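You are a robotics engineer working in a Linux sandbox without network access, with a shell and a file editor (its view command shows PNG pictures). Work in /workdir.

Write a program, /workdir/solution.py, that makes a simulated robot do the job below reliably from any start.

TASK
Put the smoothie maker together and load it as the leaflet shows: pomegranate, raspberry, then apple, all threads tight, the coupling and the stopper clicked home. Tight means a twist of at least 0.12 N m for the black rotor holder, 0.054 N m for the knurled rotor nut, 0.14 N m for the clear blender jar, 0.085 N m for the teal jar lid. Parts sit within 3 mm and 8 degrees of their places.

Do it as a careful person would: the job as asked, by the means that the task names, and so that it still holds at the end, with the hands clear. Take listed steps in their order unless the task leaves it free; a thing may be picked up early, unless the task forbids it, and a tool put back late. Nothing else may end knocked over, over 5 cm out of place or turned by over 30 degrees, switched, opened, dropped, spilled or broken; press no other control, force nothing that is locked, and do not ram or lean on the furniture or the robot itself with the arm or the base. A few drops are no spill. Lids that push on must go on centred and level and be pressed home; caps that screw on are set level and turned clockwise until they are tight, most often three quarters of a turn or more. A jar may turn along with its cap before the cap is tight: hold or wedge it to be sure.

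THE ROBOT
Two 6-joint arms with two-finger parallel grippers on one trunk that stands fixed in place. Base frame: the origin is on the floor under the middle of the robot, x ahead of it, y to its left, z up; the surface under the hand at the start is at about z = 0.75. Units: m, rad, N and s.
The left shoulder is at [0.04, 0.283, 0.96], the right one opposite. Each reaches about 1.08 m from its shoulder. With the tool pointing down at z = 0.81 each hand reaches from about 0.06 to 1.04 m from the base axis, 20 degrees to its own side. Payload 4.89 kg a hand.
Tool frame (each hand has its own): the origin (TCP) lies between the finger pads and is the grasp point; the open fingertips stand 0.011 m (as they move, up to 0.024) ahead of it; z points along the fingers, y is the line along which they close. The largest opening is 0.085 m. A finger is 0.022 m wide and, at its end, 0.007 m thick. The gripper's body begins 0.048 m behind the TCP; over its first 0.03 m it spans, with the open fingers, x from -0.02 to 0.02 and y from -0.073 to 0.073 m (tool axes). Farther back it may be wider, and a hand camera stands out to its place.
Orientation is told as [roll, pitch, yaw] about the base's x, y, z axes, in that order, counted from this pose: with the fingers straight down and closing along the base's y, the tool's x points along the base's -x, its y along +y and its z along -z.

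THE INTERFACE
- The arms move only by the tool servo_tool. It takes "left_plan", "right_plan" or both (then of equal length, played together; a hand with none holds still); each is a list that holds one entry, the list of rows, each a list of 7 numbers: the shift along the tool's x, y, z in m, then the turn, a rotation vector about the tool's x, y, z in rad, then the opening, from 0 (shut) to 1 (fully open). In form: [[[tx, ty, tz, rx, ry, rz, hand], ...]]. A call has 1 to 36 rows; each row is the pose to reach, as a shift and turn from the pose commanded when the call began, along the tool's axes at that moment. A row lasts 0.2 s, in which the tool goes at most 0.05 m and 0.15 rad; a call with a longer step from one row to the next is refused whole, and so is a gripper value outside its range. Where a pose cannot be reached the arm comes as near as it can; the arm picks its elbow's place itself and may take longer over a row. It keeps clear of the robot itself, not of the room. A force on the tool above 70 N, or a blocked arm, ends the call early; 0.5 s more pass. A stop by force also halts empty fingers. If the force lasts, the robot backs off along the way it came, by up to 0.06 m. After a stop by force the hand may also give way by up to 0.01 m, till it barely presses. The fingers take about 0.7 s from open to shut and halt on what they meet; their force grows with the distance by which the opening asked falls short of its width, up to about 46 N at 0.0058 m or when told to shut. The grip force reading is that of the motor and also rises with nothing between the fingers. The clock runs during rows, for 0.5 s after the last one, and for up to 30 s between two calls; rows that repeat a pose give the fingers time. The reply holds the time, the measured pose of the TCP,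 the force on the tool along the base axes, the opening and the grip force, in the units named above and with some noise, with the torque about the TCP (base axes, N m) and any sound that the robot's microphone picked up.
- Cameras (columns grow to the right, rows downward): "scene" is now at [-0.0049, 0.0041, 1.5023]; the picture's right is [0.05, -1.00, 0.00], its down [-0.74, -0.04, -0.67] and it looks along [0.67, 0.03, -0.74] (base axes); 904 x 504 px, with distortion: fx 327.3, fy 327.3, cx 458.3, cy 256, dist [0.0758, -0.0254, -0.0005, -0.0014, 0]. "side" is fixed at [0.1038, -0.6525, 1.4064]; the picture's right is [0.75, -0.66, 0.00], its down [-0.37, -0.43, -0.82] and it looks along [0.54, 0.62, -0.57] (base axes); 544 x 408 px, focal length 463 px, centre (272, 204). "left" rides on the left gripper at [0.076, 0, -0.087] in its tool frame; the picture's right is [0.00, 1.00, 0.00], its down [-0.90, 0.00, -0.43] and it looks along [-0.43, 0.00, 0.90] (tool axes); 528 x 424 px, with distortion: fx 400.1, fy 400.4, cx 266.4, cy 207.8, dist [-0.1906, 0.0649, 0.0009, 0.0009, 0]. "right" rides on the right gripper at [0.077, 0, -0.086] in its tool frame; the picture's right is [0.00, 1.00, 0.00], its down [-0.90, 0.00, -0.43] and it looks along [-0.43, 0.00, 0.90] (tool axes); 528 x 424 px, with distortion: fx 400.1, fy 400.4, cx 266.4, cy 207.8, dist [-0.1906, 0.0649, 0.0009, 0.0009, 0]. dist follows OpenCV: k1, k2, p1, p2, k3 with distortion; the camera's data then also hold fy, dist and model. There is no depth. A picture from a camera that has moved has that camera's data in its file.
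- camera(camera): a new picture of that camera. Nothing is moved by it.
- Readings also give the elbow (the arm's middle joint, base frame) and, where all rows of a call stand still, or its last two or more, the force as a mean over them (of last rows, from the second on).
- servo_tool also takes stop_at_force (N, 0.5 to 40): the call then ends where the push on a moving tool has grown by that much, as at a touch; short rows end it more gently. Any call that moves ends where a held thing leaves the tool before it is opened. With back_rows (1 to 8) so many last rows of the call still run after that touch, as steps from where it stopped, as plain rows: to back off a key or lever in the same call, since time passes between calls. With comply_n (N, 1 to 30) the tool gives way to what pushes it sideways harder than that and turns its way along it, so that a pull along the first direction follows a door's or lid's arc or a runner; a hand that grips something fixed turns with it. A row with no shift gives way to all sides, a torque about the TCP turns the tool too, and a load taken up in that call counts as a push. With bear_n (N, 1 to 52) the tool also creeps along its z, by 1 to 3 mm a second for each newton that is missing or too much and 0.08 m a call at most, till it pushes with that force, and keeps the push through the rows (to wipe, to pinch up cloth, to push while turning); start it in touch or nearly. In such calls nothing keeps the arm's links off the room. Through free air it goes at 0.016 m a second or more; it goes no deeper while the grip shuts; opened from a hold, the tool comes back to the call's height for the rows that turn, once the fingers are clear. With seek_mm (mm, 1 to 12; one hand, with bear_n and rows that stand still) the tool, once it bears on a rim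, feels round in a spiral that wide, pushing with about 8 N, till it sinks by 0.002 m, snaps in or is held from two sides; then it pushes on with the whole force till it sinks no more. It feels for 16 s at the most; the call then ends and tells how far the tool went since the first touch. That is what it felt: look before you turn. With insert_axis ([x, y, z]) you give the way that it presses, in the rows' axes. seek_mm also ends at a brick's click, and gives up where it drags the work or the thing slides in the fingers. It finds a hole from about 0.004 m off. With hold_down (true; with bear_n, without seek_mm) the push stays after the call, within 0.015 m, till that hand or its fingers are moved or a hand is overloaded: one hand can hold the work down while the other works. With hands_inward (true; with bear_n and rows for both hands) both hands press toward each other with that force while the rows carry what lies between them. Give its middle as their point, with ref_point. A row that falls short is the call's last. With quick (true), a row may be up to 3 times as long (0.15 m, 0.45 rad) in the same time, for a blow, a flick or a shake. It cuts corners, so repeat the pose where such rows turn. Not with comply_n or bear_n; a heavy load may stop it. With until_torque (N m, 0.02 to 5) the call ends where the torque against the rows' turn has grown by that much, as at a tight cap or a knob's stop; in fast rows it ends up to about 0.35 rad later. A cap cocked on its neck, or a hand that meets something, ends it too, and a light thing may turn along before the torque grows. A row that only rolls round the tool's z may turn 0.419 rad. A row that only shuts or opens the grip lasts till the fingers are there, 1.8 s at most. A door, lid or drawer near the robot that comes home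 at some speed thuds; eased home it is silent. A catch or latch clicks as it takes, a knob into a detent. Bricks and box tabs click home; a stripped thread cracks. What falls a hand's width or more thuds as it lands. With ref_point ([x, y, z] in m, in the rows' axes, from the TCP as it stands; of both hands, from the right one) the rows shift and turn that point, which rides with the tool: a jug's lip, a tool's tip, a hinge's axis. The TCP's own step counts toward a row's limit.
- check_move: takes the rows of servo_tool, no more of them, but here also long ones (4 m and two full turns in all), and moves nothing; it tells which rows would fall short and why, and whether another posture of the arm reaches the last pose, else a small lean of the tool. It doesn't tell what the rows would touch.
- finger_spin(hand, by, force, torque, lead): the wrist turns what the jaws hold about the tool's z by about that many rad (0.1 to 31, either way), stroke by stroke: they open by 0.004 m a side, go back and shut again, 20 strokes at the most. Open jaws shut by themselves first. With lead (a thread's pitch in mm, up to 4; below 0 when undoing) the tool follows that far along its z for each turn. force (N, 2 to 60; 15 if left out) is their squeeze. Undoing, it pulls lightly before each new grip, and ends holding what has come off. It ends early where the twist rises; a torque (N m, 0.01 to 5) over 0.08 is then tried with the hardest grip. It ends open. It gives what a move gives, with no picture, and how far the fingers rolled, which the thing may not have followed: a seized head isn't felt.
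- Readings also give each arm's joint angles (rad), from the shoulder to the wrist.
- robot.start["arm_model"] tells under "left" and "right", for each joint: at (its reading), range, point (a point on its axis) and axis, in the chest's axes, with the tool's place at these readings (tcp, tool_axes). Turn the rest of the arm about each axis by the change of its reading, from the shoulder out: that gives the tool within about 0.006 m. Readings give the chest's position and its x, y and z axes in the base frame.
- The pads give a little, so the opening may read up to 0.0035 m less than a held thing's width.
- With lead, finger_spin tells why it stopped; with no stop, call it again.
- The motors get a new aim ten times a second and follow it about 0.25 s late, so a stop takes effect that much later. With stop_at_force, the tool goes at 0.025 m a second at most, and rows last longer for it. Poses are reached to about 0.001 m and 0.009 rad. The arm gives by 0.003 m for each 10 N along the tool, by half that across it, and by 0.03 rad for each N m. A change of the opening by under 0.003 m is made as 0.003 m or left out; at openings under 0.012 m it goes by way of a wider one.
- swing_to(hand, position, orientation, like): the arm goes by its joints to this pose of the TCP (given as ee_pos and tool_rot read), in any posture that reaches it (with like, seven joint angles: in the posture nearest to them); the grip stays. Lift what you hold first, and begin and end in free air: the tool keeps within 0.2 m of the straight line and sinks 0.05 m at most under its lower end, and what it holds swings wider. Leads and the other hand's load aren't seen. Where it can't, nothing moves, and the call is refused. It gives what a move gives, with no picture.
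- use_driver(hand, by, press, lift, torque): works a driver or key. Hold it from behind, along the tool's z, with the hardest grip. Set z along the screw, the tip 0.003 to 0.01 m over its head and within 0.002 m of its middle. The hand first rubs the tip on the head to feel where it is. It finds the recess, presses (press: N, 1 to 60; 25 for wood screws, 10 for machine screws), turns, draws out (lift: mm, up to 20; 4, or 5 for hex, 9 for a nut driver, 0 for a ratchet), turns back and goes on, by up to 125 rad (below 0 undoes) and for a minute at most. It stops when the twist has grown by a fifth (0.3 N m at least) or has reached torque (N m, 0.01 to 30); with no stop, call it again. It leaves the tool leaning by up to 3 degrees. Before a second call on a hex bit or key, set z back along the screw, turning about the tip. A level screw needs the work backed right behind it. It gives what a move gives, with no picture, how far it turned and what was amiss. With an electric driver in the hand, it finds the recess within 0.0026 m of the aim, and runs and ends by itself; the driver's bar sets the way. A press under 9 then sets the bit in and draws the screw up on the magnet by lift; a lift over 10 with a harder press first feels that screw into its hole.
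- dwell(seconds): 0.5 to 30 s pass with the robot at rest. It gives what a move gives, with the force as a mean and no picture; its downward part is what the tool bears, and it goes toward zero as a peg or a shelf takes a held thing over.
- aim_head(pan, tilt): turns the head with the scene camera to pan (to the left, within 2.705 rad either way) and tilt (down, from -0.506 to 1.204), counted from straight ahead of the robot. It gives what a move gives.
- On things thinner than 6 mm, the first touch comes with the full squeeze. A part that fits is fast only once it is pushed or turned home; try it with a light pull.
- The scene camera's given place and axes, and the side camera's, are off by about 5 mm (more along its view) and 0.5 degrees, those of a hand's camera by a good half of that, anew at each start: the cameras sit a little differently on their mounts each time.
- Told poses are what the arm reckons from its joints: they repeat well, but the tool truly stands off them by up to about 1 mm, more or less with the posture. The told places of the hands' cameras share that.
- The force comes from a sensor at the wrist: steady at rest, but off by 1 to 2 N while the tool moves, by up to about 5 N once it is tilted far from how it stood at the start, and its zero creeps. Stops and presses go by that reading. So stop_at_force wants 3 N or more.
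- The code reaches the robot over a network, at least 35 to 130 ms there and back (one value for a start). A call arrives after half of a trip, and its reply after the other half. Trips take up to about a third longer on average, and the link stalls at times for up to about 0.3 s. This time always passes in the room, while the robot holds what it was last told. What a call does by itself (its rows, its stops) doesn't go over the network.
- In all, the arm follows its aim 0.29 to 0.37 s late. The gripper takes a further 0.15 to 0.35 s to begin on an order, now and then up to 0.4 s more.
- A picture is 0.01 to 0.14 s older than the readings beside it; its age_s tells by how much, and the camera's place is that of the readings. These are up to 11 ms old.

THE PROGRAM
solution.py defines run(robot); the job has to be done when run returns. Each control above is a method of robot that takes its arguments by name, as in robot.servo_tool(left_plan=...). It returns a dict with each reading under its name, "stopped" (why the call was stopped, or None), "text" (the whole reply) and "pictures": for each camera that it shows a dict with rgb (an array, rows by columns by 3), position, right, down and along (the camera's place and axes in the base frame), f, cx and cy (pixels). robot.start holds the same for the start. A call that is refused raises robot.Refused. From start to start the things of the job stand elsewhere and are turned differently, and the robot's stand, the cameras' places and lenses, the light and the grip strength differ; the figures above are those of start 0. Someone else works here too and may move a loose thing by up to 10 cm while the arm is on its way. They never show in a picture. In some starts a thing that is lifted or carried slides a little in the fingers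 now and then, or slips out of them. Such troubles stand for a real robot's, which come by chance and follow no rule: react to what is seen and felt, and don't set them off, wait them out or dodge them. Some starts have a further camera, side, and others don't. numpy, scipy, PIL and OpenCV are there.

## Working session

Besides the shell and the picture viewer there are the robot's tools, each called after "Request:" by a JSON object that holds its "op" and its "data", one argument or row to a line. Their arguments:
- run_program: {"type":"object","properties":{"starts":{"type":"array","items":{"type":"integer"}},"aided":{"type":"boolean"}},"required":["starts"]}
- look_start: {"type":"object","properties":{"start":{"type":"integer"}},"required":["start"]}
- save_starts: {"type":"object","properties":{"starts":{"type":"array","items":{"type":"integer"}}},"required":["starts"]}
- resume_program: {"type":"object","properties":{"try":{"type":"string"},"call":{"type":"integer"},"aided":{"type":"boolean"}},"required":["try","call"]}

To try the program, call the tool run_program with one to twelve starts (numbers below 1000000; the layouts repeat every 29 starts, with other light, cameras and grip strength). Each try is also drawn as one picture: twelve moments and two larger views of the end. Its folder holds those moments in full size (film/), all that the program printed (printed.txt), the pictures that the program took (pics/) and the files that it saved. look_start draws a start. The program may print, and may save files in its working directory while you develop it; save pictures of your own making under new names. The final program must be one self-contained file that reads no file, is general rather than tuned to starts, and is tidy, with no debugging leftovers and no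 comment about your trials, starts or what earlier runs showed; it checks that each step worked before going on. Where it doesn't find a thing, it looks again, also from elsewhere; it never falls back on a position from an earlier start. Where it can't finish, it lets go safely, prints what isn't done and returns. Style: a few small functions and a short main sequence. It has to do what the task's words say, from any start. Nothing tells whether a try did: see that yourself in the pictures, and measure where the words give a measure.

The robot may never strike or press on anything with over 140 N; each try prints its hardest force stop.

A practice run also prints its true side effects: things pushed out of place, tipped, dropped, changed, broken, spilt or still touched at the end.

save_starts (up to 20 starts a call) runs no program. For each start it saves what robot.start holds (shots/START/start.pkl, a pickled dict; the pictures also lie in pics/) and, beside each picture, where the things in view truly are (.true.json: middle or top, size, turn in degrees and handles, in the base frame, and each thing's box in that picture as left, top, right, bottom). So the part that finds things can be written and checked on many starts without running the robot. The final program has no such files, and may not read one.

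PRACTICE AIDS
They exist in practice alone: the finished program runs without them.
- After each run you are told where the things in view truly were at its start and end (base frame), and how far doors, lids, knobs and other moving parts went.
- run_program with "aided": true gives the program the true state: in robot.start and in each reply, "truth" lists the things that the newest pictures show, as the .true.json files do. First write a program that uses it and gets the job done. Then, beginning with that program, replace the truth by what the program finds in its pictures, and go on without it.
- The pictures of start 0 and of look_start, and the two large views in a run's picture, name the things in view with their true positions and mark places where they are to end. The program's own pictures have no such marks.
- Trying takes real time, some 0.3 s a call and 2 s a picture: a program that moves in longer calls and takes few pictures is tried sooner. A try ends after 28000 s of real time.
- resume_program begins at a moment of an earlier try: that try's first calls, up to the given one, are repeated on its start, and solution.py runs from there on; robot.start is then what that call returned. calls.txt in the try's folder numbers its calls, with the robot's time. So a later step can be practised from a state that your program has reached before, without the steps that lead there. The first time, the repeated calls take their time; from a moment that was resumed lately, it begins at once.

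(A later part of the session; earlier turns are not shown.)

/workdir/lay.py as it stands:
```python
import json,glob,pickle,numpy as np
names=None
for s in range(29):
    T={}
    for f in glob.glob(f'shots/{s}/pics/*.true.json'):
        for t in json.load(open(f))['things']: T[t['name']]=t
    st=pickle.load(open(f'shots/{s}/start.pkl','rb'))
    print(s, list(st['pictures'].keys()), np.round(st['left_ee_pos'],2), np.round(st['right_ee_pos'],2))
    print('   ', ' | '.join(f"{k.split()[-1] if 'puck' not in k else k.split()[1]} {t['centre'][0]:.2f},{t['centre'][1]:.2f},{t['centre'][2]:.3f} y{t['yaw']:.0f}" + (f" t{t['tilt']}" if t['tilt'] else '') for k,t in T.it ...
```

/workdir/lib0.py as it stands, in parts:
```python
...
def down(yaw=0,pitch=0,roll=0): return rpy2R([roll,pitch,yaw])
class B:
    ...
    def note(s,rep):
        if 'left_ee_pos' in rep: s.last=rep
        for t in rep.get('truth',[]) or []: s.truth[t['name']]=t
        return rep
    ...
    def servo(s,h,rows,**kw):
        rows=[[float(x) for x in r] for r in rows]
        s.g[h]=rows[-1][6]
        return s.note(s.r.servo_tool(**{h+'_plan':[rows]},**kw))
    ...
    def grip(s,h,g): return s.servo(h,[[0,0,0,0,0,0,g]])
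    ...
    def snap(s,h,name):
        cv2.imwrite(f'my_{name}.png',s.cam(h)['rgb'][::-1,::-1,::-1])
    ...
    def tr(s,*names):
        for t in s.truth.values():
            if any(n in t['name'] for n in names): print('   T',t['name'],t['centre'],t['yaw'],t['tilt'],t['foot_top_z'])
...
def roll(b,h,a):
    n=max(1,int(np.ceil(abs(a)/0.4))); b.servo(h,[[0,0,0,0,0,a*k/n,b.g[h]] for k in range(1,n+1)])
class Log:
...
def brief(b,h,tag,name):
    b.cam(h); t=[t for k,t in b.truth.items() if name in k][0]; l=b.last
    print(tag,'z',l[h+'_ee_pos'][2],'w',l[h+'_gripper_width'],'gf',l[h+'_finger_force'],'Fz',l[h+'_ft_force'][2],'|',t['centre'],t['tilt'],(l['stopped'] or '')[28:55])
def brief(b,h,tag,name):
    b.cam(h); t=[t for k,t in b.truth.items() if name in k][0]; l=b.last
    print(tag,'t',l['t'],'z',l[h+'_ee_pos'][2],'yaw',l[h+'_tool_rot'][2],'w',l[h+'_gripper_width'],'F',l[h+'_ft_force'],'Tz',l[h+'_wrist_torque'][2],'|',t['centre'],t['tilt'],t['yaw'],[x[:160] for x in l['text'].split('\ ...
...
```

View /workdir/v/a.png

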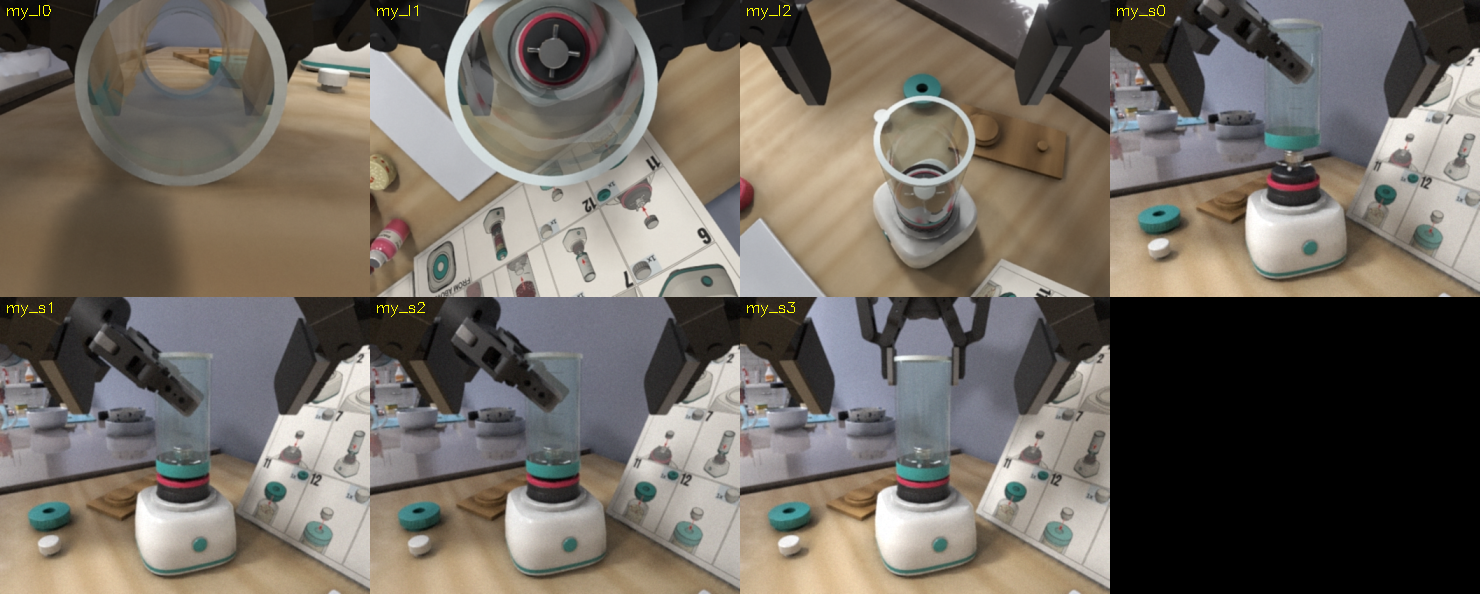

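```bash
cd /workdir; ls; cat lib0.py; echo ------; cat body.py; ls runs
```

```text
body.py
lay.py
lib0.py
mont.py
pics
runs
shots
solution.py
start0
v
import numpy as np, cv2, json, pickle, time
from scipy.spatial.transform import Rotation as Rot
R0=np.diag([-1.,1,-1])
def rpy2R(r): return Rot.from_euler('xyz',r).as_matrix()@R0
def R2rpy(R): return Rot.from_matrix(R@R0).as_euler('xyz').tolist()
def down(yaw=0,pitch=0,roll=0): return rpy2R([roll,pitch,yaw])
class B:
    def __init__(s,robot):
        s.r=robot; s.last=robot.start; s.g={'left':1.,'right':1.}; s.truth={}; s.note(robot.start); s.n=0
    def note(s,rep):
        if 'left_ee_pos' in rep: s.last=rep
        for t in rep.get('truth',[]) or []: s.truth[t['name']]=t
        return rep
    def pose(s,h): return np.array(s.last[h+'_ee_pos']),rpy2R(s.last[h+'_tool_rot'])
    def rows(s,h,p,R,g=None,step=0.04,rstep=0.13):
        p0,Rc=s.pose(h); g=s.g[h] if g is None else g
        d=Rc.T@(np.array(p)-p0); w=Rot.from_matrix(Rc.T@R).as_rotvec()
        n=max(1,int(np.ceil(max(np.linalg.norm(d)/step,np.linalg.norm(w)/rstep))))
        return [[*(d*k/n),*(w*k/n),g] for k in range(1,n+1)]
    def servo(s,h,rows,**kw):
        rows=[[float(x) for x in r] for r in rows]
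        s.g[h]=rows[-1][6]
        return s.note(s.r.servo_tool(**{h+'_plan':[rows]},**kw))
    def move(s,h,p,R,g=None,step=0.04,rstep=0.13,**kw):
        while True:
            rows=s.rows(h,p,R,g,step,rstep)
            rep=s.servo(h,rows[:36],**kw)
            if len(rows)<=36 or rep['stopped']: return rep
    def grip(s,h,g): return s.servo(h,[[0,0,0,0,0,0,g]])
    def cam(s,c):
        return s.note(s.r.camera(camera=c))['pictures'][c]
    def show(s,h,tag=''):
        l=s.last
        print(tag,'t',l['t'],np.round(l[h+'_ee_pos'],4),np.round(l[h+'_tool_rot'],3),'F',l[h+'_ft_force'],'T',l[h+'_wrist_torque'],'w',l[h+'_gripper_width'],'gf',l[h+'_finger_force'],'stop',l['stopped'])
    def aim(s,h,target,dist,yaw=0,elev=90):
        """camera looks at target from dist, with elevation in deg"""
        R=down(yaw,np.radians(elev-64.5))
        al=R@np.array([-0.43,0,0.903]); c=np.array(target)-al*dist
        return c-R@np.array([0.076,0,-0.087]),R
    def snap(s,h,name):
        cv2.imwrite(f'my_{name}.png',s.cam(h)['rgb'][::-1,::-1,::-1])
    def rest(s,h,tag='rest'):
        s.note(s.r.dwell(seconds=0.5)); s.show(h,tag)
    def extra(s):
        k=[l for l in s.last['text'].split('\n') if not l.startswith(('left','right','chest','head','t:'))]
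        if k: print('   >>',k)
    def tr(s,*names):
        for t in s.truth.values():
            if any(n in t['name'] for n in names): print('   T',t['name'],t['centre'],t['yaw'],t['tilt'],t['foot_top_z'])
    def at(s,n): return np.array([t['centre'] for k,t in s.truth.items() if n in k][0])
    def go(s,h,p,R,g=None):
        s.move(h,p,R,g); s.move(h,p,R,g)
    def pick(s,h,xy,tipz,w,R,g=0,wide=0.02):
        z=tipz+tip(w); s.go(h,[*xy,z+0.06],R,g=min(1,(w+wide)/0.085)); s.go(h,[*xy,z],R); s.grip(h,g); s.show(h,'gripped')
def tip(w): return np.interp(w,[0,0.02,0.03,0.046,0.059,0.07,0.085],[0.0241,0.0241,0.0236,0.0217,0.019,0.0162,0.0109])
def curve(b,h,name,n,d=0.15,lead=0.004,lim=0.6,g=0):
    for k in range(n):
        b.servo(h,[[0,0,lead*d/6.283,0,0,d,g]]+[[0,0,lead*d/6.283,0,0,d,g]]*3); l=b.last
        print(k,'z',l[h+'_ee_pos'][2],'yaw',l[h+'_tool_rot'][2],'F',l[h+'_ft_force'],'T',l[h+'_wrist_torque'],l[h+'_gripper_width'],end=' '); b.extra(); print()
        if k%5==4: b.cam(h); b.tr(name,'motor')
        if abs(l[h+'_wrist_torque'][2])>lim or l["%s joints allow a turn about the tool's z of"%h][0]<0.3: break
def roll(b,h,a):
    n=max(1,int(np.ceil(abs(a)/0.4))); b.servo(h,[[0,0,0,0,0,a*k/n,b.g[h]] for k in range(1,n+1)])
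class Log:
    def __init__(s,r): s._r=r; s.start=r.start; s.Refused=r.Refused; s.f=open('log.txt','w',buffering=1); s.n=0
    def __getattr__(s,name):
        fn=getattr(s._r,name)
        def call(**kw):
            rep=fn(**kw); s.n+=1
            hs=[h for h in ('left','right') if h+'_plan' in kw or kw.get('hand')==h] or (['left','right'] if name=='dwell' else [])
            o=' '.join(f'{k}={v}' for k,v in kw.items() if not k.endswith('_plan') and k not in('position','orientation','like'))
            ln=f'{s.n} {name[:6]} {o} '
            if 't' in rep:
                ln+=f"t{rep['t']} "
                for h in hs:
                    if h+'_plan' in kw: ln+=f"n{len(kw[h+'_plan'][0])} g{kw[h+'_plan'][0][-1][6]*85:.0f} "
                    ln+=f"{h[0].upper()} {rep[h+'_ee_pos']} {rep[h+'_tool_rot']} F{rep[h+'_ft_force']} T{rep[h+'_wrist_torque']} w{rep[h+'_gripper_width']} gf{rep[h+'_finger_force']} ".replace(', ',',')
                ln+=str([l[:150] for l in rep['text'].split('\n') if not l.startswith(('left','right','chest','head','t:'))] or '')
            elif name=='check_move': ln+=rep['text']
            s.f.write(ln+'\n'); return rep
        return call
def brief(b,h,tag,name):
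    b.cam(h); t=[t for k,t in b.truth.items() if name in k][0]; l=b.last
    print(tag,'z',l[h+'_ee_pos'][2],'w',l[h+'_gripper_width'],'gf',l[h+'_finger_force'],'Fz',l[h+'_ft_force'][2],'|',t['centre'],t['tilt'],(l['stopped'] or '')[28:55])
def brief(b,h,tag,name):
    b.cam(h); t=[t for k,t in b.truth.items() if name in k][0]; l=b.last
    print(tag,'t',l['t'],'z',l[h+'_ee_pos'][2],'yaw',l[h+'_tool_rot'][2],'w',l[h+'_gripper_width'],'F',l[h+'_ft_force'],'Tz',l[h+'_wrist_torque'][2],'|',t['centre'],t['tilt'],t['yaw'],[x[:160] for x in l['text'].split('\n') if not x.startswith(('left','right','chest','head','t:'))] or '')
def br2(b,h,tag=''):
    l=b.last
    print(tag,'z',l[h+'_ee_pos'][2],'q',l[h+'_joint angles'][6],'w',l[h+'_gripper_width'],'F',l[h+'_ft_force'],'Tz',l[h+'_wrist_torque'][2],[x[:100] for x in l['text'].split('\n') if not x.startswith(('left','right','chest','head','t:'))] or '')
UP=np.array([0,0,1.])
def ik(h,p,R):
    sg=1 if h=='left' else -1
    W=np.array(p)-0.242*R[:,2]-[0.06,0.42*sg,0.96]; rho=np.hypot(W[0],W[1])
    phi=np.arctan2(W[1],W[0])+np.arcsin(0.134*sg/rho)
    u=np.array([np.cos(phi),np.sin(phi),0]); n=np.cross(UP,u); z=R[:,2]
    gam=np.arcsin(z@n); beta=np.arctan2(z@u,-z[2]); v=np.cos(beta)*u+np.sin(beta)*UP
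    psi=np.arctan2(R[:,0]@np.cross(z,v),-R[:,0]@v)
    J=W-0.1*v
    return np.array([phi,J@u,J[2],beta,gam,psi])
def fk(h,q):
    sg=1 if h=='left' else -1
    phi,a,hh,beta,gam,psi=q
    u=np.array([np.cos(phi),np.sin(phi),0]); n=np.cross(UP,u); v=np.cos(beta)*u+np.sin(beta)*UP
    z=np.cos(gam)*(np.sin(beta)*u-np.cos(beta)*UP)+np.sin(gam)*n
    x=-np.cos(psi)*v+np.sin(psi)*np.cross(z,v)
    return np.array([0.06,0.42*sg,0.96])+a*u+hh*UP-0.134*sg*n+0.1*v+0.242*z, np.c_[x,np.cross(z,x),z]
def jmove(b,h,p,R,g=None):
    g=b.g[h] if g is None else g
    q0=ik(h,*b.pose(h)); q1=ik(h,p,R)
    print('jmove',np.round(q1,2),round(np.hypot(*q1[1:3]),3))
    (pa,Ra)=b.pose(h); n=2
    while True:
        P=[fk(h,q0+(q1-q0)*k/n) for k in range(n+1)]
        if all(np.linalg.norm(P[k+1][0]-P[k][0])<0.04 and Rot.from_matrix(P[k][1].T@P[k+1][1]).magnitude()<0.13 for k in range(n)): break
        n+=1
    P=P[1:]
    while P:
        pa,Ra=b.pose(h); seg=P[:20]; P=P[20:]
        b.servo(h,[[*(Ra.T@(pp-pa)),*Rot.from_matrix(Ra.T@RR).as_rotvec(),g] for pp,RR in seg])
    b.move(h,p,R)
------
def run(robot):
    robot=Log(robot); b=B(robot); h='left'; R=down()
    b.note(robot.dwell(seconds=0.5)); b.g[h]=0; b.g['right']=1
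    b.grip(h,0.04/0.085); p,Rc=b.pose(h); b.move(h,p+[0,0,0.08],Rc); print(ik(h,*b.pose(h)),b.last['left_joint angles'])
    bx=np.array([0.7955,-0.032])
    jmove(b,h,[0.5,0.15,0.97],R,g=1); b.cam(h); c=b.at('blender'); yaw=np.radians([t['yaw'] for k,t in b.truth.items() if 'blender' in k][0])
    a=np.array([np.cos(yaw),np.sin(yaw),0]); Rg=down(yaw+np.pi,-np.radians(40))
    pg=c+0.02*a
    jmove(b,h,pg-0.08*Rg[:,2],Rg); b.go(h,pg,Rg); b.grip(h,0); brief(b,h,'grip','blender'); b.snap(h,'l0')
    b.move(h,pg+[0,0,0.12],Rg); brief(b,h,'lift','blender')
    J=np.c_[np.cross(np.cross(UP,a),a),np.cross(UP,a),a]; rel=J.T@Rg; relp=J.T@(pg-c)
    best=None
    for y in np.radians(np.arange(0,360,10)):
        J2=Rot.from_euler('z',y).as_matrix(); Rp=J2@rel; q=ik(h,[*bx,0.95],Rp)
        cost=abs(q[4])+0.1*abs(q[5])+(q[3]<0)*5+(abs(q[5])>2.9)*5
        if best is None or cost<best[0]: best=(cost,J2,Rp)
    _,J2,Rp=best
    at=lambda z: np.array([*bx,z+0.061])+J2@relp
    jmove(b,h,[0.62,0.1,1.05],Rp); b.move(h,at(0.9),Rp); b.go(h,at(0.885),Rp); brief(b,h,'over','blender'); b.snap(h,'l1')
    pr,Rr=b.aim('right',[*bx,0.87],0.3,1.0,15); jmove(b,'right',pr+[0,0,0.1],Rr);jmove(b,'right',pr,Rr); b.snap('right','s0')
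    d=np.r_[bx,0]-b.at('blender')*[1,1,0]; print(d)
    b.go(h,at(0.87)+d,Rp)
    b.move(h,at(0.84)+d,Rp,step=0.002,stop_at_force=4); brief(b,h,'touch','blender'); b.snap('right','s1')
    b.grip(h,1); brief(b,h,'open','blender'); b.snap('right','s2')
    p,_=b.pose(h); b.move(h,p-0.08*Rp[:,2],Rp); jmove(b,h,[*bx,1.03],down(2.3)); brief(b,h,'top','blender'); b.snap(h,'l2')
    b.go(h,[*bx,0.965],down(2.3),g=0.07/0.085); b.grip(h,0); brief(b,h,'grip','blender')
    for k in range(6):
        b.servo(h,[[0,0,0,0,0,0.15*i,0] for i in range(1,6)],bear_n=5,until_torque=0.08); brief(b,h,'turn','blender')
        if b.last['stopped']: break
    b.snap('right','s3')
003_start0
004_start0
005_start0
006_start0
007_start0
008_start0
009_start0
010_start0
011_start0
012_start0
013_start0
014_start0
015_start0
016_start0
017_start0
018_start0
019_start0
020_start0
```

View /workdir/start0/pics/000_scene.png

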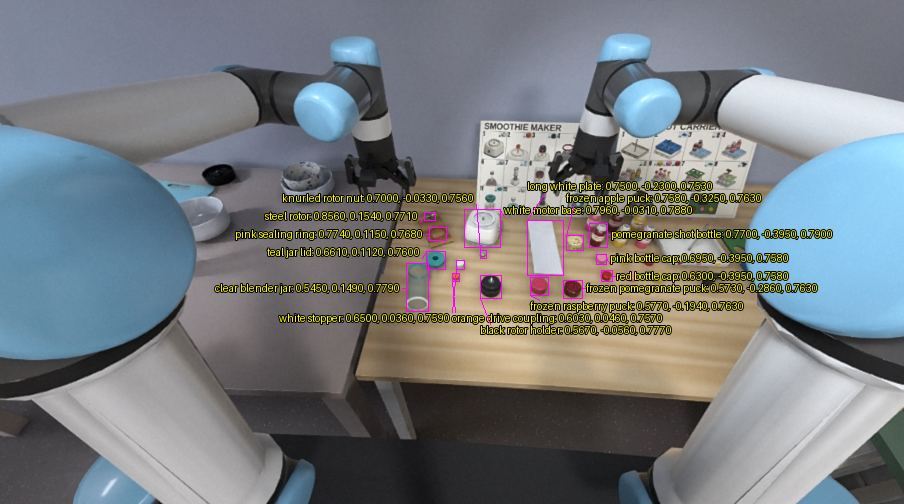

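```bash
cd /workdir; cat > body.py <<'EOF'
def run(robot):
    robot=Log(robot); b=B(robot); h='left'; R=down()
    b.note(robot.dwell(seconds=0.5)); b.g[h]=0; b.g['right']=1
    b.grip(h,0.07/0.085); roll(b,h,-5.0); b.grip(h,0); brief(b,h,'grip','blender')
    for k in range(12):
        b.servo(h,[[0,0,0,0,0,0.15*i,0] for i in range(1,4)],bear_n=5,until_torque=0.08); brief(b,h,'turn','blender')
        if b.last['stopped']: break
    for k in range(6):
        b.servo(h,[[0,0,0,0,0,0.04,0]]*3,bear_n=10); brief(b,h,'turn','blender'); b.tr('motor')
        if b.last['left_wrist_torque'][2]>0.3: break
    b.snap('right','s3')
EOF
cat lib0.py body.py > solution.py; python3 lay.py 2>/dev/null | head -40
```

```text
0 ['scene', 'right', 'left', 'side'] [0.6  0.21 1.05] [ 0.64 -0.24  1.05]
    base 0.80,-0.03,0.788 y-14 | ring 0.77,0.12,0.768 y-65 | rotor 0.86,0.15,0.771 y-65 | pomegranate 0.57,-0.29,0.763 y-83 | raspberry 0.58,-0.19,0.763 y115 | apple 0.76,-0.33,0.763 y-37 | coupling 0.60,0.05,0.757 y169 | holder 0.57,-0.06,0.777 y-66 | nut 0.70,-0.03,0.756 y110 | jar 0.55,0.15,0.779 y-173 t90 | lid 0.66,0.11,0.760 y171 | stopper 0.65,0.04,0.759 y-17 | plate 0.75,-0.23,0.753 y-90
1 ['scene', 'right', 'left', 'side'] [0.63 0.29 1.04] [ 0.5  -0.26  1.08]
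    base 0.82,-0.03,0.788 y82 | ring 0.80,0.19,0.768 y-91 | rotor 0.89,0.19,0.771 y-91 | pomegranate 0.71,-0.28,0.763 y20 | raspberry 0.70,0.05,0.763 y-45 | apple 0.82,-0.14,0.770 y101 | coupling 0.96,0.21,0.757 y146 | holder 0.81,0.08,0.777 y-87 | nut 0.71,-0.09,0.756 y-50 | jar 0.61,0.03,0.779 y151 t90 | lid 0.70,0.14,0.760 y-101 | stopper 0.57,0.17,0.759 y163 | board 0.84,0.19,0.760 y-91
2 ['scene', 'right', 'left', 'side'] [0.57 0.2  1.08] [ 0.62 -0.29  1.08]
    base 0.83,-0.04,0.788 y-3 | ring 0.81,0.24,0.768 y-101 | rotor 0.90,0.22,0.771 y-101 | pomegranate 0.60,-0.20,0.763 y-94 | raspberry 0.87,-0.26,0.770 y104 | apple 0.89,0.12,0.763 y126 | coupling 0.58,0.01,0.757 y-179 | holder 0.59,0.23,0.777 y103 | nut 0.71,-0.05,0.756 y-34 | jar 0.69,0.10,0.779 y150 t90 | lid 0.57,0.11,0.760 y-99 | stopper 0.67,-0.06,0.759 y89
3 ['scene', 'right', 'left', 'side'] [0.58 0.21 1.09] [ 0.51 -0.22  1.11]
    base 0.77,-0.00,0.788 y-91 | ring 0.81,0.22,0.768 y-99 | rotor 0.91,0.21,0.771 y-99 | pomegranate 0.90,-0.23,0.763 y11 | raspberry 0.60,-0.04,0.763 y-103 | apple 0.75,-0.15,0.770 y-109 | coupling 0.73,0.20,0.757 y-37 | holder 0.53,0.16,0.777 y-57 | nut 0.86,0.14,0.756 y39 | jar 0.91,0.04,0.779 y-94 t90 | lid 0.64,0.10,0.760 y-128 | stopper 0.77,0.12,0.759 y159 | board 0.86,0.22,0.760 y-99
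4 ['scene', 'right', 'left', 'side'] [0.64 0.26 1.01] [ 0.69 -0.36  1.04]
    base 0.84,0.05,0.788 y-91 | ring 0.82,0.33,0.768 y-106 | rotor 0.91,0.30,0.771 y-106 | pomegranate 0.83,-0.16,0.763 y-149 | raspberry 0.93,-0.16,0.763 y10 | apple 0.63,0.04,0.763 y106 | coupling 0.74,0.04,0.757 y87 | holder 0.92,0.18,0.777 y-96 | nut 0.68,0.11,0.756 y8 | jar 0.96,0.05,0.779 y-110 t90 | lid 0.67,0.21,0.760 y-75 | stopper 0.84,0.15,0.759 y-133
5 ['scene', 'right', 'left', 'side'] [0.54 0.13 1.07] [ 0.63 -0.29  1.02]
    base 0.84,-0.06,0.788 y81 | ring 0.85,0.20,0.768 y-74 | rotor 0.94,0.22,0.771 y-74 | pomegranate 0.87,-0.27,0.770 y154 | raspberry 0.90,-0.19,0.769 y172 t18 | apple 0.64,-0.10,0.763 y41 | coupling 0.72,-0.04,0.757 y-128 | holder 0.62,0.06,0.777 y-25 | nut 0.93,-0.09,0.756 y-127 | jar 0.91,0.07,0.779 y144 t90 | lid 0.63,0.18,0.760 y-105 | stopper 0.73,0.08,0.759 y-140 | plate 0.79,-0.21,0.753 y-102
6 ['scene', 'right', 'left', 'side'] [0.5  0.25 1.06] [ 0.55 -0.1   1.06]
    base 0.78,0.02,0.788 y-91 | ring 0.80,0.26,0.768 y-91 | rotor 0.89,0.26,0.771 y-91 | pomegranate 0.64,-0.04,0.763 y-29 | raspberry 0.90,-0.19,0.768 y-77 t16 | apple 0.87,-0.11,0.770 y168 | coupling 0.99,0.27,0.757 y-61 | holder 0.88,0.16,0.777 y0 | nut 0.61,-0.16,0.756 y59 | jar 0.58,0.26,0.779 y37 t90 | lid 0.60,0.04,0.760 y107 | stopper 0.90,-0.03,0.759 y91 | plate 0.80,-0.14,0.753 y-91
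7 ['scene', 'right', 'left', 'side'] [0.65 0.3  1.05] [ 0.6  -0.23  1.06]
    base 0.71,0.11,0.788 y164 | ring 0.93,0.23,0.768 y-100 | rotor 1.02,0.21,0.771 y-100 | pomegranate 0.93,-0.27,0.763 y-99 | raspberry 0.96,-0.05,0.763 y-126 | apple 0.78,-0.05,0.763 y75 | coupling 0.74,0.01,0.757 y-179 | holder 0.93,0.08,0.777 y-103 | nut 0.68,-0.13,0.756 y-158 | jar 0.82,0.28,0.779 y156 t90 | lid 0.67,-0.04,0.760 y-14 | stopper 0.86,-0.10,0.759 y69
8 ['scene', 'right', 'left', 'side'] [0.55 0.09 1.09] [ 0.6  -0.33  1.01]
    base 0.60,-0.17,0.788 y-88 | ring 0.89,0.09,0.768 y-92 | rotor 0.98,0.09,0.771 y-92 | pomegranate 0.94,-0.32,0.770 y-137 | raspberry 0.84,-0.38,0.767 y146 t11 | apple 0.66,0.07,0.763 y155 | coupling 0.99,0.18,0.757 y-177 | holder 0.76,-0.10,0.777 y-88 | nut 0.86,-0.08,0.756 y14 | jar 0.92,-0.16,0.779 y86 t90 | lid 0.76,0.09,0.760 y26 | stopper 0.82,-0.16,0.759 y133 | plate 0.85,-0.31,0.753 y-73
9 ['scene', 'right', 'left', 'side'] [0.61 0.22 1.1 ] [ 0.55 -0.24  1.03]
    base 0.71,-0.03,0.788 y-92 | ring 0.74,0.24,0.768 y-82 | rotor 0.83,0.25,0.771 y-82 | pomegranate 0.72,-0.24,0.770 y23 | raspberry 0.80,-0.23,0.770 y-71 | apple 0.84,-0.02,0.763 y9 | coupling 0.50,0.15,0.757 y45 | holder 0.74,0.10,0.777 y-94 | nut 0.62,0.02,0.756 y1 | jar 0.97,0.15,0.779 y28 t90 | lid 0.51,-0.11,0.760 y-123 | stopper 0.60,0.09,0.759 y-121 | plate 0.71,-0.22,0.753 y-80
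10 ['scene', 'right', 'left', 'side'] [0.61 0.28 1.1 ] [ 0.66 -0.35  1.07]
    base 0.69,-0.10,0.788 y85 | ring 0.72,0.15,0.768 y-80 | rotor 0.81,0.17,0.771 y-80 | pomegranate 0.86,-0.12,0.763 y121 | raspberry 0.55,-0.03,0.763 y-135 | apple 0.51,-0.17,0.763 y28 | coupling 0.59,0.19,0.757 y88 | holder 0.83,0.00,0.777 y14 | nut 0.57,0.14,0.756 y90 | jar 0.94,0.13,0.779 y-62 t90 | lid 0.68,0.02,0.760 y-83 | stopper 0.58,-0.26,0.759 y-13
11 ['scene', 'right', 'left', 'side'] [0.63 0.15 1.07] [ 0.67 -0.43  1.08]
    base 0.72,-0.12,0.788 y-91 | ring 0.78,0.10,0.768 y-91 | rotor 0.87,0.09,0.771 y-91 | pomegranate 0.70,-0.22,0.768 y-70 t15 | raspberry 0.66,0.01,0.763 y94 | apple 0.81,-0.37,0.763 y-139 | coupling 0.95,0.14,0.757 y-61 | holder 0.60,0.16,0.777 y168 | nut 0.74,-0.00,0.756 y-102 | jar 0.86,-0.10,0.779 y-113 t90 | lid 0.57,-0.00,0.760 y151 | stopper 0.55,-0.18,0.759 y-142
12 ['scene', 'right', 'left', 'side'] [0.58 0.25 1.11] [ 0.54 -0.33  1.03]
    base 0.80,-0.09,0.788 y-103 | ring 0.78,0.14,0.768 y-92 | rotor 0.88,0.14,0.771 y-92 | pomegranate 0.69,-0.32,0.763 y-134 | raspberry 0.81,-0.23,0.770 y-32 | apple 0.92,-0.07,0.763 y-105 | coupling 0.69,0.12,0.757 y-78 | holder 0.64,-0.09,0.777 y55 | nut 0.68,0.22,0.756 y-89 | jar 1.02,0.13,0.779 y-109 t90 | lid 0.59,0.17,0.760 y41 | stopper 0.69,0.01,0.759 y-163
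13 ['scene', 'right', 'left', 'side'] [0.56 0.25 1.12] [ 0.68 -0.4   1.07]
    base 0.75,-0.08,0.788 y-87 | ring 0.74,0.17,0.768 y-96 | rotor 0.83,0.16,0.771 y-96 | pomegranate 0.83,-0.20,0.770 y-115 | raspberry 0.78,-0.33,0.763 y108 | apple 0.60,-0.19,0.763 y-67 | coupling 0.86,-0.00,0.757 y-79 | holder 0.56,0.09,0.777 y-7 | nut 0.61,-0.05,0.756 y-105 | jar 0.79,0.06,0.779 y-6 t90 | lid 0.52,-0.05,0.760 y65 | stopper 0.85,-0.12,0.759 y63
14 ['scene', 'right', 'left', 'side'] [0.64 0.19 1.03] [ 0.54 -0.38  1.1 ]
    base 0.77,-0.16,0.788 y-89 | ring 0.75,0.09,0.768 y-92 | rotor 0.84,0.09,0.771 y-92 | pomegranate 0.61,-0.11,0.763 y156 | raspberry 0.79,-0.36,0.770 y-88 | apple 0.87,-0.11,0.763 y-54 | coupling 0.67,-0.10,0.757 y-101 | holder 0.79,-0.01,0.777 y-88 | nut 1.04,0.04,0.756 y80 | jar 0.89,-0.03,0.811 y-88 | lid 0.82,0.20,0.760 y79 | stopper 0.58,-0.03,0.759 y173 | board 0.79,0.09,0.760 y-92
15 ['scene', 'right', 'left', 'side'] [0.51 0.23 1.1 ] [ 0.65 -0.27  1.1 ]
    base 0.79,-0.04,0.788 y95 | ring 0.89,0.21,0.768 y-121 | rotor 0.97,0.16,0.771 y-121 | pomegranate 0.85,-0.16,0.770 y-147 | raspberry 0.80,-0.27,0.763 y-97 | apple 0.68,-0.07,0.763 y-165 | coupling 0.58,0.09,0.757 y15 | holder 0.69,0.17,0.777 y-175 | nut 0.91,-0.09,0.756 y-73 | jar 0.90,0.03,0.779 y170 t90 | lid 0.56,-0.01,0.760 y130 | stopper 0.71,0.27,0.759 y-173
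16 ['scene', 'right', 'left', 'side'] [0.67 0.35 1.08] [ 0.54 -0.16  1.11]
    base 0.78,0.05,0.788 y176 | ring 0.76,0.31,0.768 y-88 | rotor 0.85,0.32,0.771 y-88 | pomegranate 0.77,-0.16,0.763 y141 | raspberry 0.88,0.04,0.763 y-29 | apple 0.83,-0.07,0.770 y89 | coupling 0.59,0.07,0.757 y66 | holder 0.89,0.18,0.777 y-179 | nut 0.65,0.19,0.756 y171 | jar 0.62,0.36,0.779 y-57 t90 | lid 0.97,0.32,0.760 y-4 | stopper 0.67,0.08,0.759 y35 | board 0.81,0.31,0.760 y-88
17 ['scene', 'right', 'left', 'side'] [0.59 0.36 1.09] [ 0.62 -0.22  1.06]
    base 0.79,0.02,0.788 y-90 | ring 0.78,0.25,0.768 y-88 | rotor 0.87,0.25,0.771 y-88 | pomegranate 0.64,0.07,0.763 y-109 | raspberry 0.89,-0.08,0.770 y-70 | apple 0.59,-0.07,0.763 y113 | coupling 0.66,-0.01,0.757 y-133 | holder 0.57,0.19,0.777 y85 | nut 0.66,0.24,0.756 y-30 | jar 0.75,0.15,0.779 y-180 t90 | lid 0.89,0.14,0.760 y-48 | stopper 0.85,-0.23,0.759 y142
18 ['scene', 'right', 'left', 'side'] [0.69 0.36 1.06] [ 0.52 -0.22  1.09]
    base 0.77,0.02,0.788 y0 | ring 0.61,0.16,0.768 y-90 | rotor 0.71,0.16,0.771 y-90 | pomegranate 0.77,-0.09,0.763 y-144 | raspberry 0.60,0.00,0.763 y-80 | apple 0.68,-0.11,0.763 y154 | coupling 0.58,-0.12,0.757 y-135 | holder 0.50,0.11,0.777 y-13 | nut 0.66,-0.04,0.756 y45 | jar 0.90,0.13,0.779 y-92 t90 | lid 0.46,0.01,0.760 y-89 | stopper 0.51,-0.07,0.759 y47 | board 0.66,0.16,0.760 y-90 | plate 0.70,-0.23,0.753 y-90
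19 ['scene', 'right', 'left', 'side'] [0.72 0.37 1.03] [ 0.58 -0.29  1.05]
    base 0.78,-0.09,0.788 y-85 | ring 0.79,0.14,0.768 y-87 | rotor 0.88,0.14,0.771 y-87 | pomegranate 0.66,-0.05,0.763 y7 | raspberry 0.83,-0.32,0.763 y102 | apple 0.74,-0.18,0.769 y-79 t20 | coupling 0.65,0.17,0.757 y21 | holder 0.87,0.04,0.777 y-70 | nut 0.90,-0.07,0.756 y-151 | jar 1.00,0.17,0.779 y87 t90 | lid 0.56,-0.04,0.760 y179 | stopper 0.60,-0.26,0.759 y112
```

Request:
{"op": "resume_program", "data": {
  "try": "020_start0",
  "call": 353,
  "aided": true
}}

```text
start 0: the program ran to its end; ended at 554 s after 42 calls; force stops 0; side effects: mb jar is still touched; picture: runs/021_start0/film.png
truly, at the start (base frame, m): white motor base middle [0.796, -0.031, 0.788], turned -14.0 degrees; pink sealing ring middle [0.774, 0.115, 0.768], turned -65.0 degrees; steel rotor middle [0.856, 0.154, 0.771], turned -65.0 degrees; frozen pomegranate puck middle [0.573, -0.286, 0.763], turned -83.0 degrees; frozen raspberry puck middle [0.577, -0.194, 0.763], turned 115.0 degrees; frozen apple puck middle [0.758, -0.325, 0.763], turned -37.0 degrees; orange drive coupling middle [0.603, 0.046, 0.757], turned 169.0 degrees; black rotor holder middle [0.567, -0.056, 0.777], turned -66.0 degrees; knurled rotor nut middle [0.7, -0.033, 0.756], turned 110.0 degrees; clear blender jar middle [0.545, 0.149, 0.779], turned -173.0 degrees; teal jar lid middle [0.661, 0.112, 0.76], turned 171.0 degrees; white stopper middle [0.65, 0.036, 0.759], turned -17.0 degrees; long white plate middle [0.75, -0.23, 0.753], turned -90.0 degrees; red bottle cap middle [0.63, -0.395, 0.758], turned -90.0 degrees; pink bottle cap middle [0.695, -0.395, 0.758], turned -90.0 degrees; pomegranate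 shot bottle middle [0.77, -0.395, 0.79], turned -90.0 degrees
truly, at the end (base frame, m): white motor base middle [0.795, -0.032, 0.788], turned -14.0 degrees; pink sealing ring middle [0.796, -0.031, 0.843], turned -78.0 degrees; steel rotor middle [0.795, -0.032, 0.859], turned -51.0 degrees; frozen pomegranate puck middle [0.573, -0.286, 0.763], turned -83.0 degrees; frozen raspberry puck middle [0.577, -0.194, 0.763], turned 115.0 degrees; frozen apple puck middle [0.758, -0.325, 0.763], turned -37.0 degrees; black rotor holder middle [0.795, -0.032, 0.844], turned 114.0 degrees; knurled rotor nut middle [0.795, -0.032, 0.871], turned 102.0 degrees; clear blender jar middle [0.795, -0.032, 0.906], turned -57.0 degrees; teal jar lid middle [0.661, 0.112, 0.76], turned 171.0 degrees; white stopper middle [0.65, 0.036, 0.759], turned -17.0 degrees; long white plate middle [0.75, -0.23, 0.753], turned -90.0 degrees; small drying board middle [0.814, 0.137, 0.76], turned -65.0 degrees; pomegranate shot bottle middle [0.77, -0.395, 0.79], turned -90.0 degrees; pink bottle cap middle [0.695, -0.395, 0.758], turned -90.0 degrees; red bottle cap middle [0.63, -0.395, 0.758], turned -90.0 degrees
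grip t 527.8 z 0.9603 yaw 2.665 w 0.0588 F [0.5, 0.5, -0.3] Tz 0.0 | [0.796, -0.032, 0.909] 0 -118.0 
turn t 529.2 z 0.96 yaw 2.222 w 0.0588 F [0.5, 0.1, 5.4] Tz 0.02 | [0.795, -0.032, 0.909] 0 -144.0 
turn t 530.8 z 0.9597 yaw 1.77 w 0.0588 F [0.7, -0.4, 4.3] Tz 0.01 | [0.795, -0.032, 0.909] 0 -170.0 
turn t 532.2 z 0.9595 yaw 1.317 w 0.0588 F [0.8, -0.2, 3.5] Tz 0.02 | [0.795, -0.032, 0.909] 0 165.0 
turn t 533.7 z 0.9592 yaw 0.871 w 0.0588 F [-0.2, -0.5, 5.7] Tz 0.03 | [0.795, -0.032, 0.908] 0 139.0 
turn t 535.1 z 0.959 yaw 0.419 w 0.0588 F [0.5, 0.1, 5.8] Tz 0.02 | [0.795, -0.032, 0.908] 0 113.0 
turn t 536.6 z 0.9587 yaw -0.03 w 0.0588 F [0.7, -0.3, 5.1] Tz 0.04 | [0.795, -0.032, 0.908] 0 87.0 
turn t 538.0 z 0.9585 yaw -0.48 w 0.0588 F [0.0, -0.2, 5.9] Tz 0.02 | [0.795, -0.032, 0.907] 0 62.0 
turn t 539.5 z 0.9583 yaw -0.926 w 0.0588 F [1.0, -0.4, 3.8] Tz 0.03 | [0.795, -0.032, 0.907] 0 36.0 
turn t 540.9 z 0.958 yaw -1.379 w 0.0588 F [1.2, -0.3, 4.2] Tz 0.02 | [0.795, -0.032, 0.907] 0 10.0 
turn t 542.4 z 0.9575 yaw -1.827 w 0.0588 F [1.3, -0.1, 4.5] Tz 0.02 | [0.795, -0.032, 0.907] 0 -16.0 
turn t 543.8 z 0.9572 yaw -2.279 w 0.0588 F [1.0, -0.4, 3.9] Tz 0.04 | [0.795, -0.032, 0.906] 0 -42.0 
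turn t 544.9 z 0.9573 yaw -2.327 w 0.0588 F [0.6, -0.5, 1.3] Tz -0.16 | [0.795, -0.032, 0.906] 0 -45.0 ['stopped in row 2 (left hand): the torque grew by the amount asked; the commanded pose is now the measured one']
turn t 546.3 z 0.9572 yaw -2.349 w 0.0588 F [1.1, 0.6, 9.4] Tz 0.17 | [0.795, -0.032, 0.906] 0 -46.0 
   T white motor base [0.796, -0.032, 0.788] -14.0 0 [0.75, 0.826]
turn t 547.8 z 0.9572 yaw -2.388 w 0.0588 F [1.0, -0.2, 9.9] Tz 0.19 | [0.795, -0.032, 0.906] 0 -49.0 
   T white motor base [0.796, -0.032, 0.788] -14.0 0 [0.75, 0.826]
turn t 549.2 z 0.9571 yaw -2.422 w 0.0588 F [0.8, -0.4, 11.2] Tz 0.22 | [0.795, -0.032, 0.906] 0 -51.0 
   T white motor base [0.796, -0.032, 0.788] -14.0 0 [0.75, 0.826]
turn t 550.6 z 0.9571 yaw -2.468 w 0.0588 F [1.6, -0.8, 9.3] Tz 0.21 | [0.795, -0.032, 0.906] 0 -53.0 
   T white motor base [0.796, -0.032, 0.788] -14.0 0 [0.75, 0.826]
turn t 552.1 z 0.9571 yaw -2.506 w 0.0588 F [1.2, -0.3, 9.3] Tz 0.22 | [0.795, -0.032, 0.906] 0 -55.0 
   T white motor base [0.796, -0.032, 0.788] -14.0 0 [0.75, 0.826]
turn t 553.5 z 0.957 yaw -2.527 w 0.0588 F [1.1, -0.9, 11.3] Tz 0.78 | [0.795, -0.032, 0.906] 0 -57.0 
   T white motor base [0.795, -0.032, 0.788] -14.0 0 [0.75, 0.826]
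```

```bash
cd /workdir; grep -v camera runs/021_start0/log.txt | tail -9 | cut -c1-260; tail -5 runs/021_start0/calls.txt; ls runs/021_start0/pics | tail -20; python3 - <<'EOF'
import json,glob
for f in sorted(glob.glob('runs/021_start0/pics/*.true.json'))[-10:]:
    d=json.load(open(f)); d=d if isinstance(d,list) else d.get('things',d)
    print(f,[(t['name'][-6:],t['yaw']) for t in d if any(k in t['name'] for k in('holder','blender','nut','ring'))])
EOF
```

```text
24 servo_ bear_n=5 until_torque=0.08 t542.4 n3 g0 L [0.7958,-0.0312,0.9575] [0.003,0.0,-1.827] F[1.3,-0.1,4.5] T[-0.07,0.07,0.02] w0.0588 gf45.6 
26 servo_ bear_n=5 until_torque=0.08 t543.8 n3 g0 L [0.7959,-0.0312,0.9572] [0.004,0.002,-2.279] F[1.0,-0.4,3.9] T[-0.03,0.02,0.04] w0.0588 gf45.5 
28 servo_ bear_n=5 until_torque=0.08 t544.9 n3 g0 L [0.7958,-0.0313,0.9573] [0.003,0.002,-2.327] F[0.6,-0.5,1.3] T[-0.01,-0.06,-0.16] w0.0588 gf45.5 ['stopped in row 2 (left hand): the torque grew by the amount asked; the commanded pose is now the measured one
30 servo_ bear_n=10 t546.3 n3 g0 L [0.7958,-0.0313,0.9572] [0.003,0.002,-2.349] F[1.1,0.6,9.4] T[-0.1,0.19,0.17] w0.0588 gf45.8 
32 servo_ bear_n=10 t547.8 n3 g0 L [0.7958,-0.0313,0.9572] [0.003,0.002,-2.388] F[1.0,-0.2,9.9] T[0.01,0.18,0.19] w0.0588 gf45.4 
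34 servo_ bear_n=10 t549.2 n3 g0 L [0.7958,-0.0313,0.9571] [0.003,0.002,-2.422] F[0.8,-0.4,11.2] T[0.04,0.17,0.22] w0.0588 gf44.9 
36 servo_ bear_n=10 t550.6 n3 g0 L [0.7958,-0.0313,0.9571] [0.003,0.002,-2.468] F[1.6,-0.8,9.3] T[0.09,0.23,0.21] w0.0588 gf45.1 
38 servo_ bear_n=10 t552.1 n3 g0 L [0.7958,-0.0313,0.9571] [0.003,0.002,-2.506] F[1.2,-0.3,9.3] T[0.01,0.18,0.22] w0.0588 gf45.6 
40 servo_ bear_n=10 t553.5 n3 g0 L [0.7958,-0.0313,0.957] [0.004,0.002,-2.527] F[1.1,-0.9,11.3] T[0.06,0.2,0.78] w0.0588 gf45.6 
391 552.1 s servo_tool
392 552.2 s camera
393 553.5 s servo_tool
394 553.6 s camera
395 553.7 s camera
434_left.json
434_left.png
436_left.json
436_left.png
438_left.json
438_left.png
440_left.json
440_left.png
442_left.json
442_left.png
444_left.json
444_left.png
446_left.json
446_left.png
448_left.json
448_left.png
450_left.json
450_left.png
451_right.json
451_right.png
```

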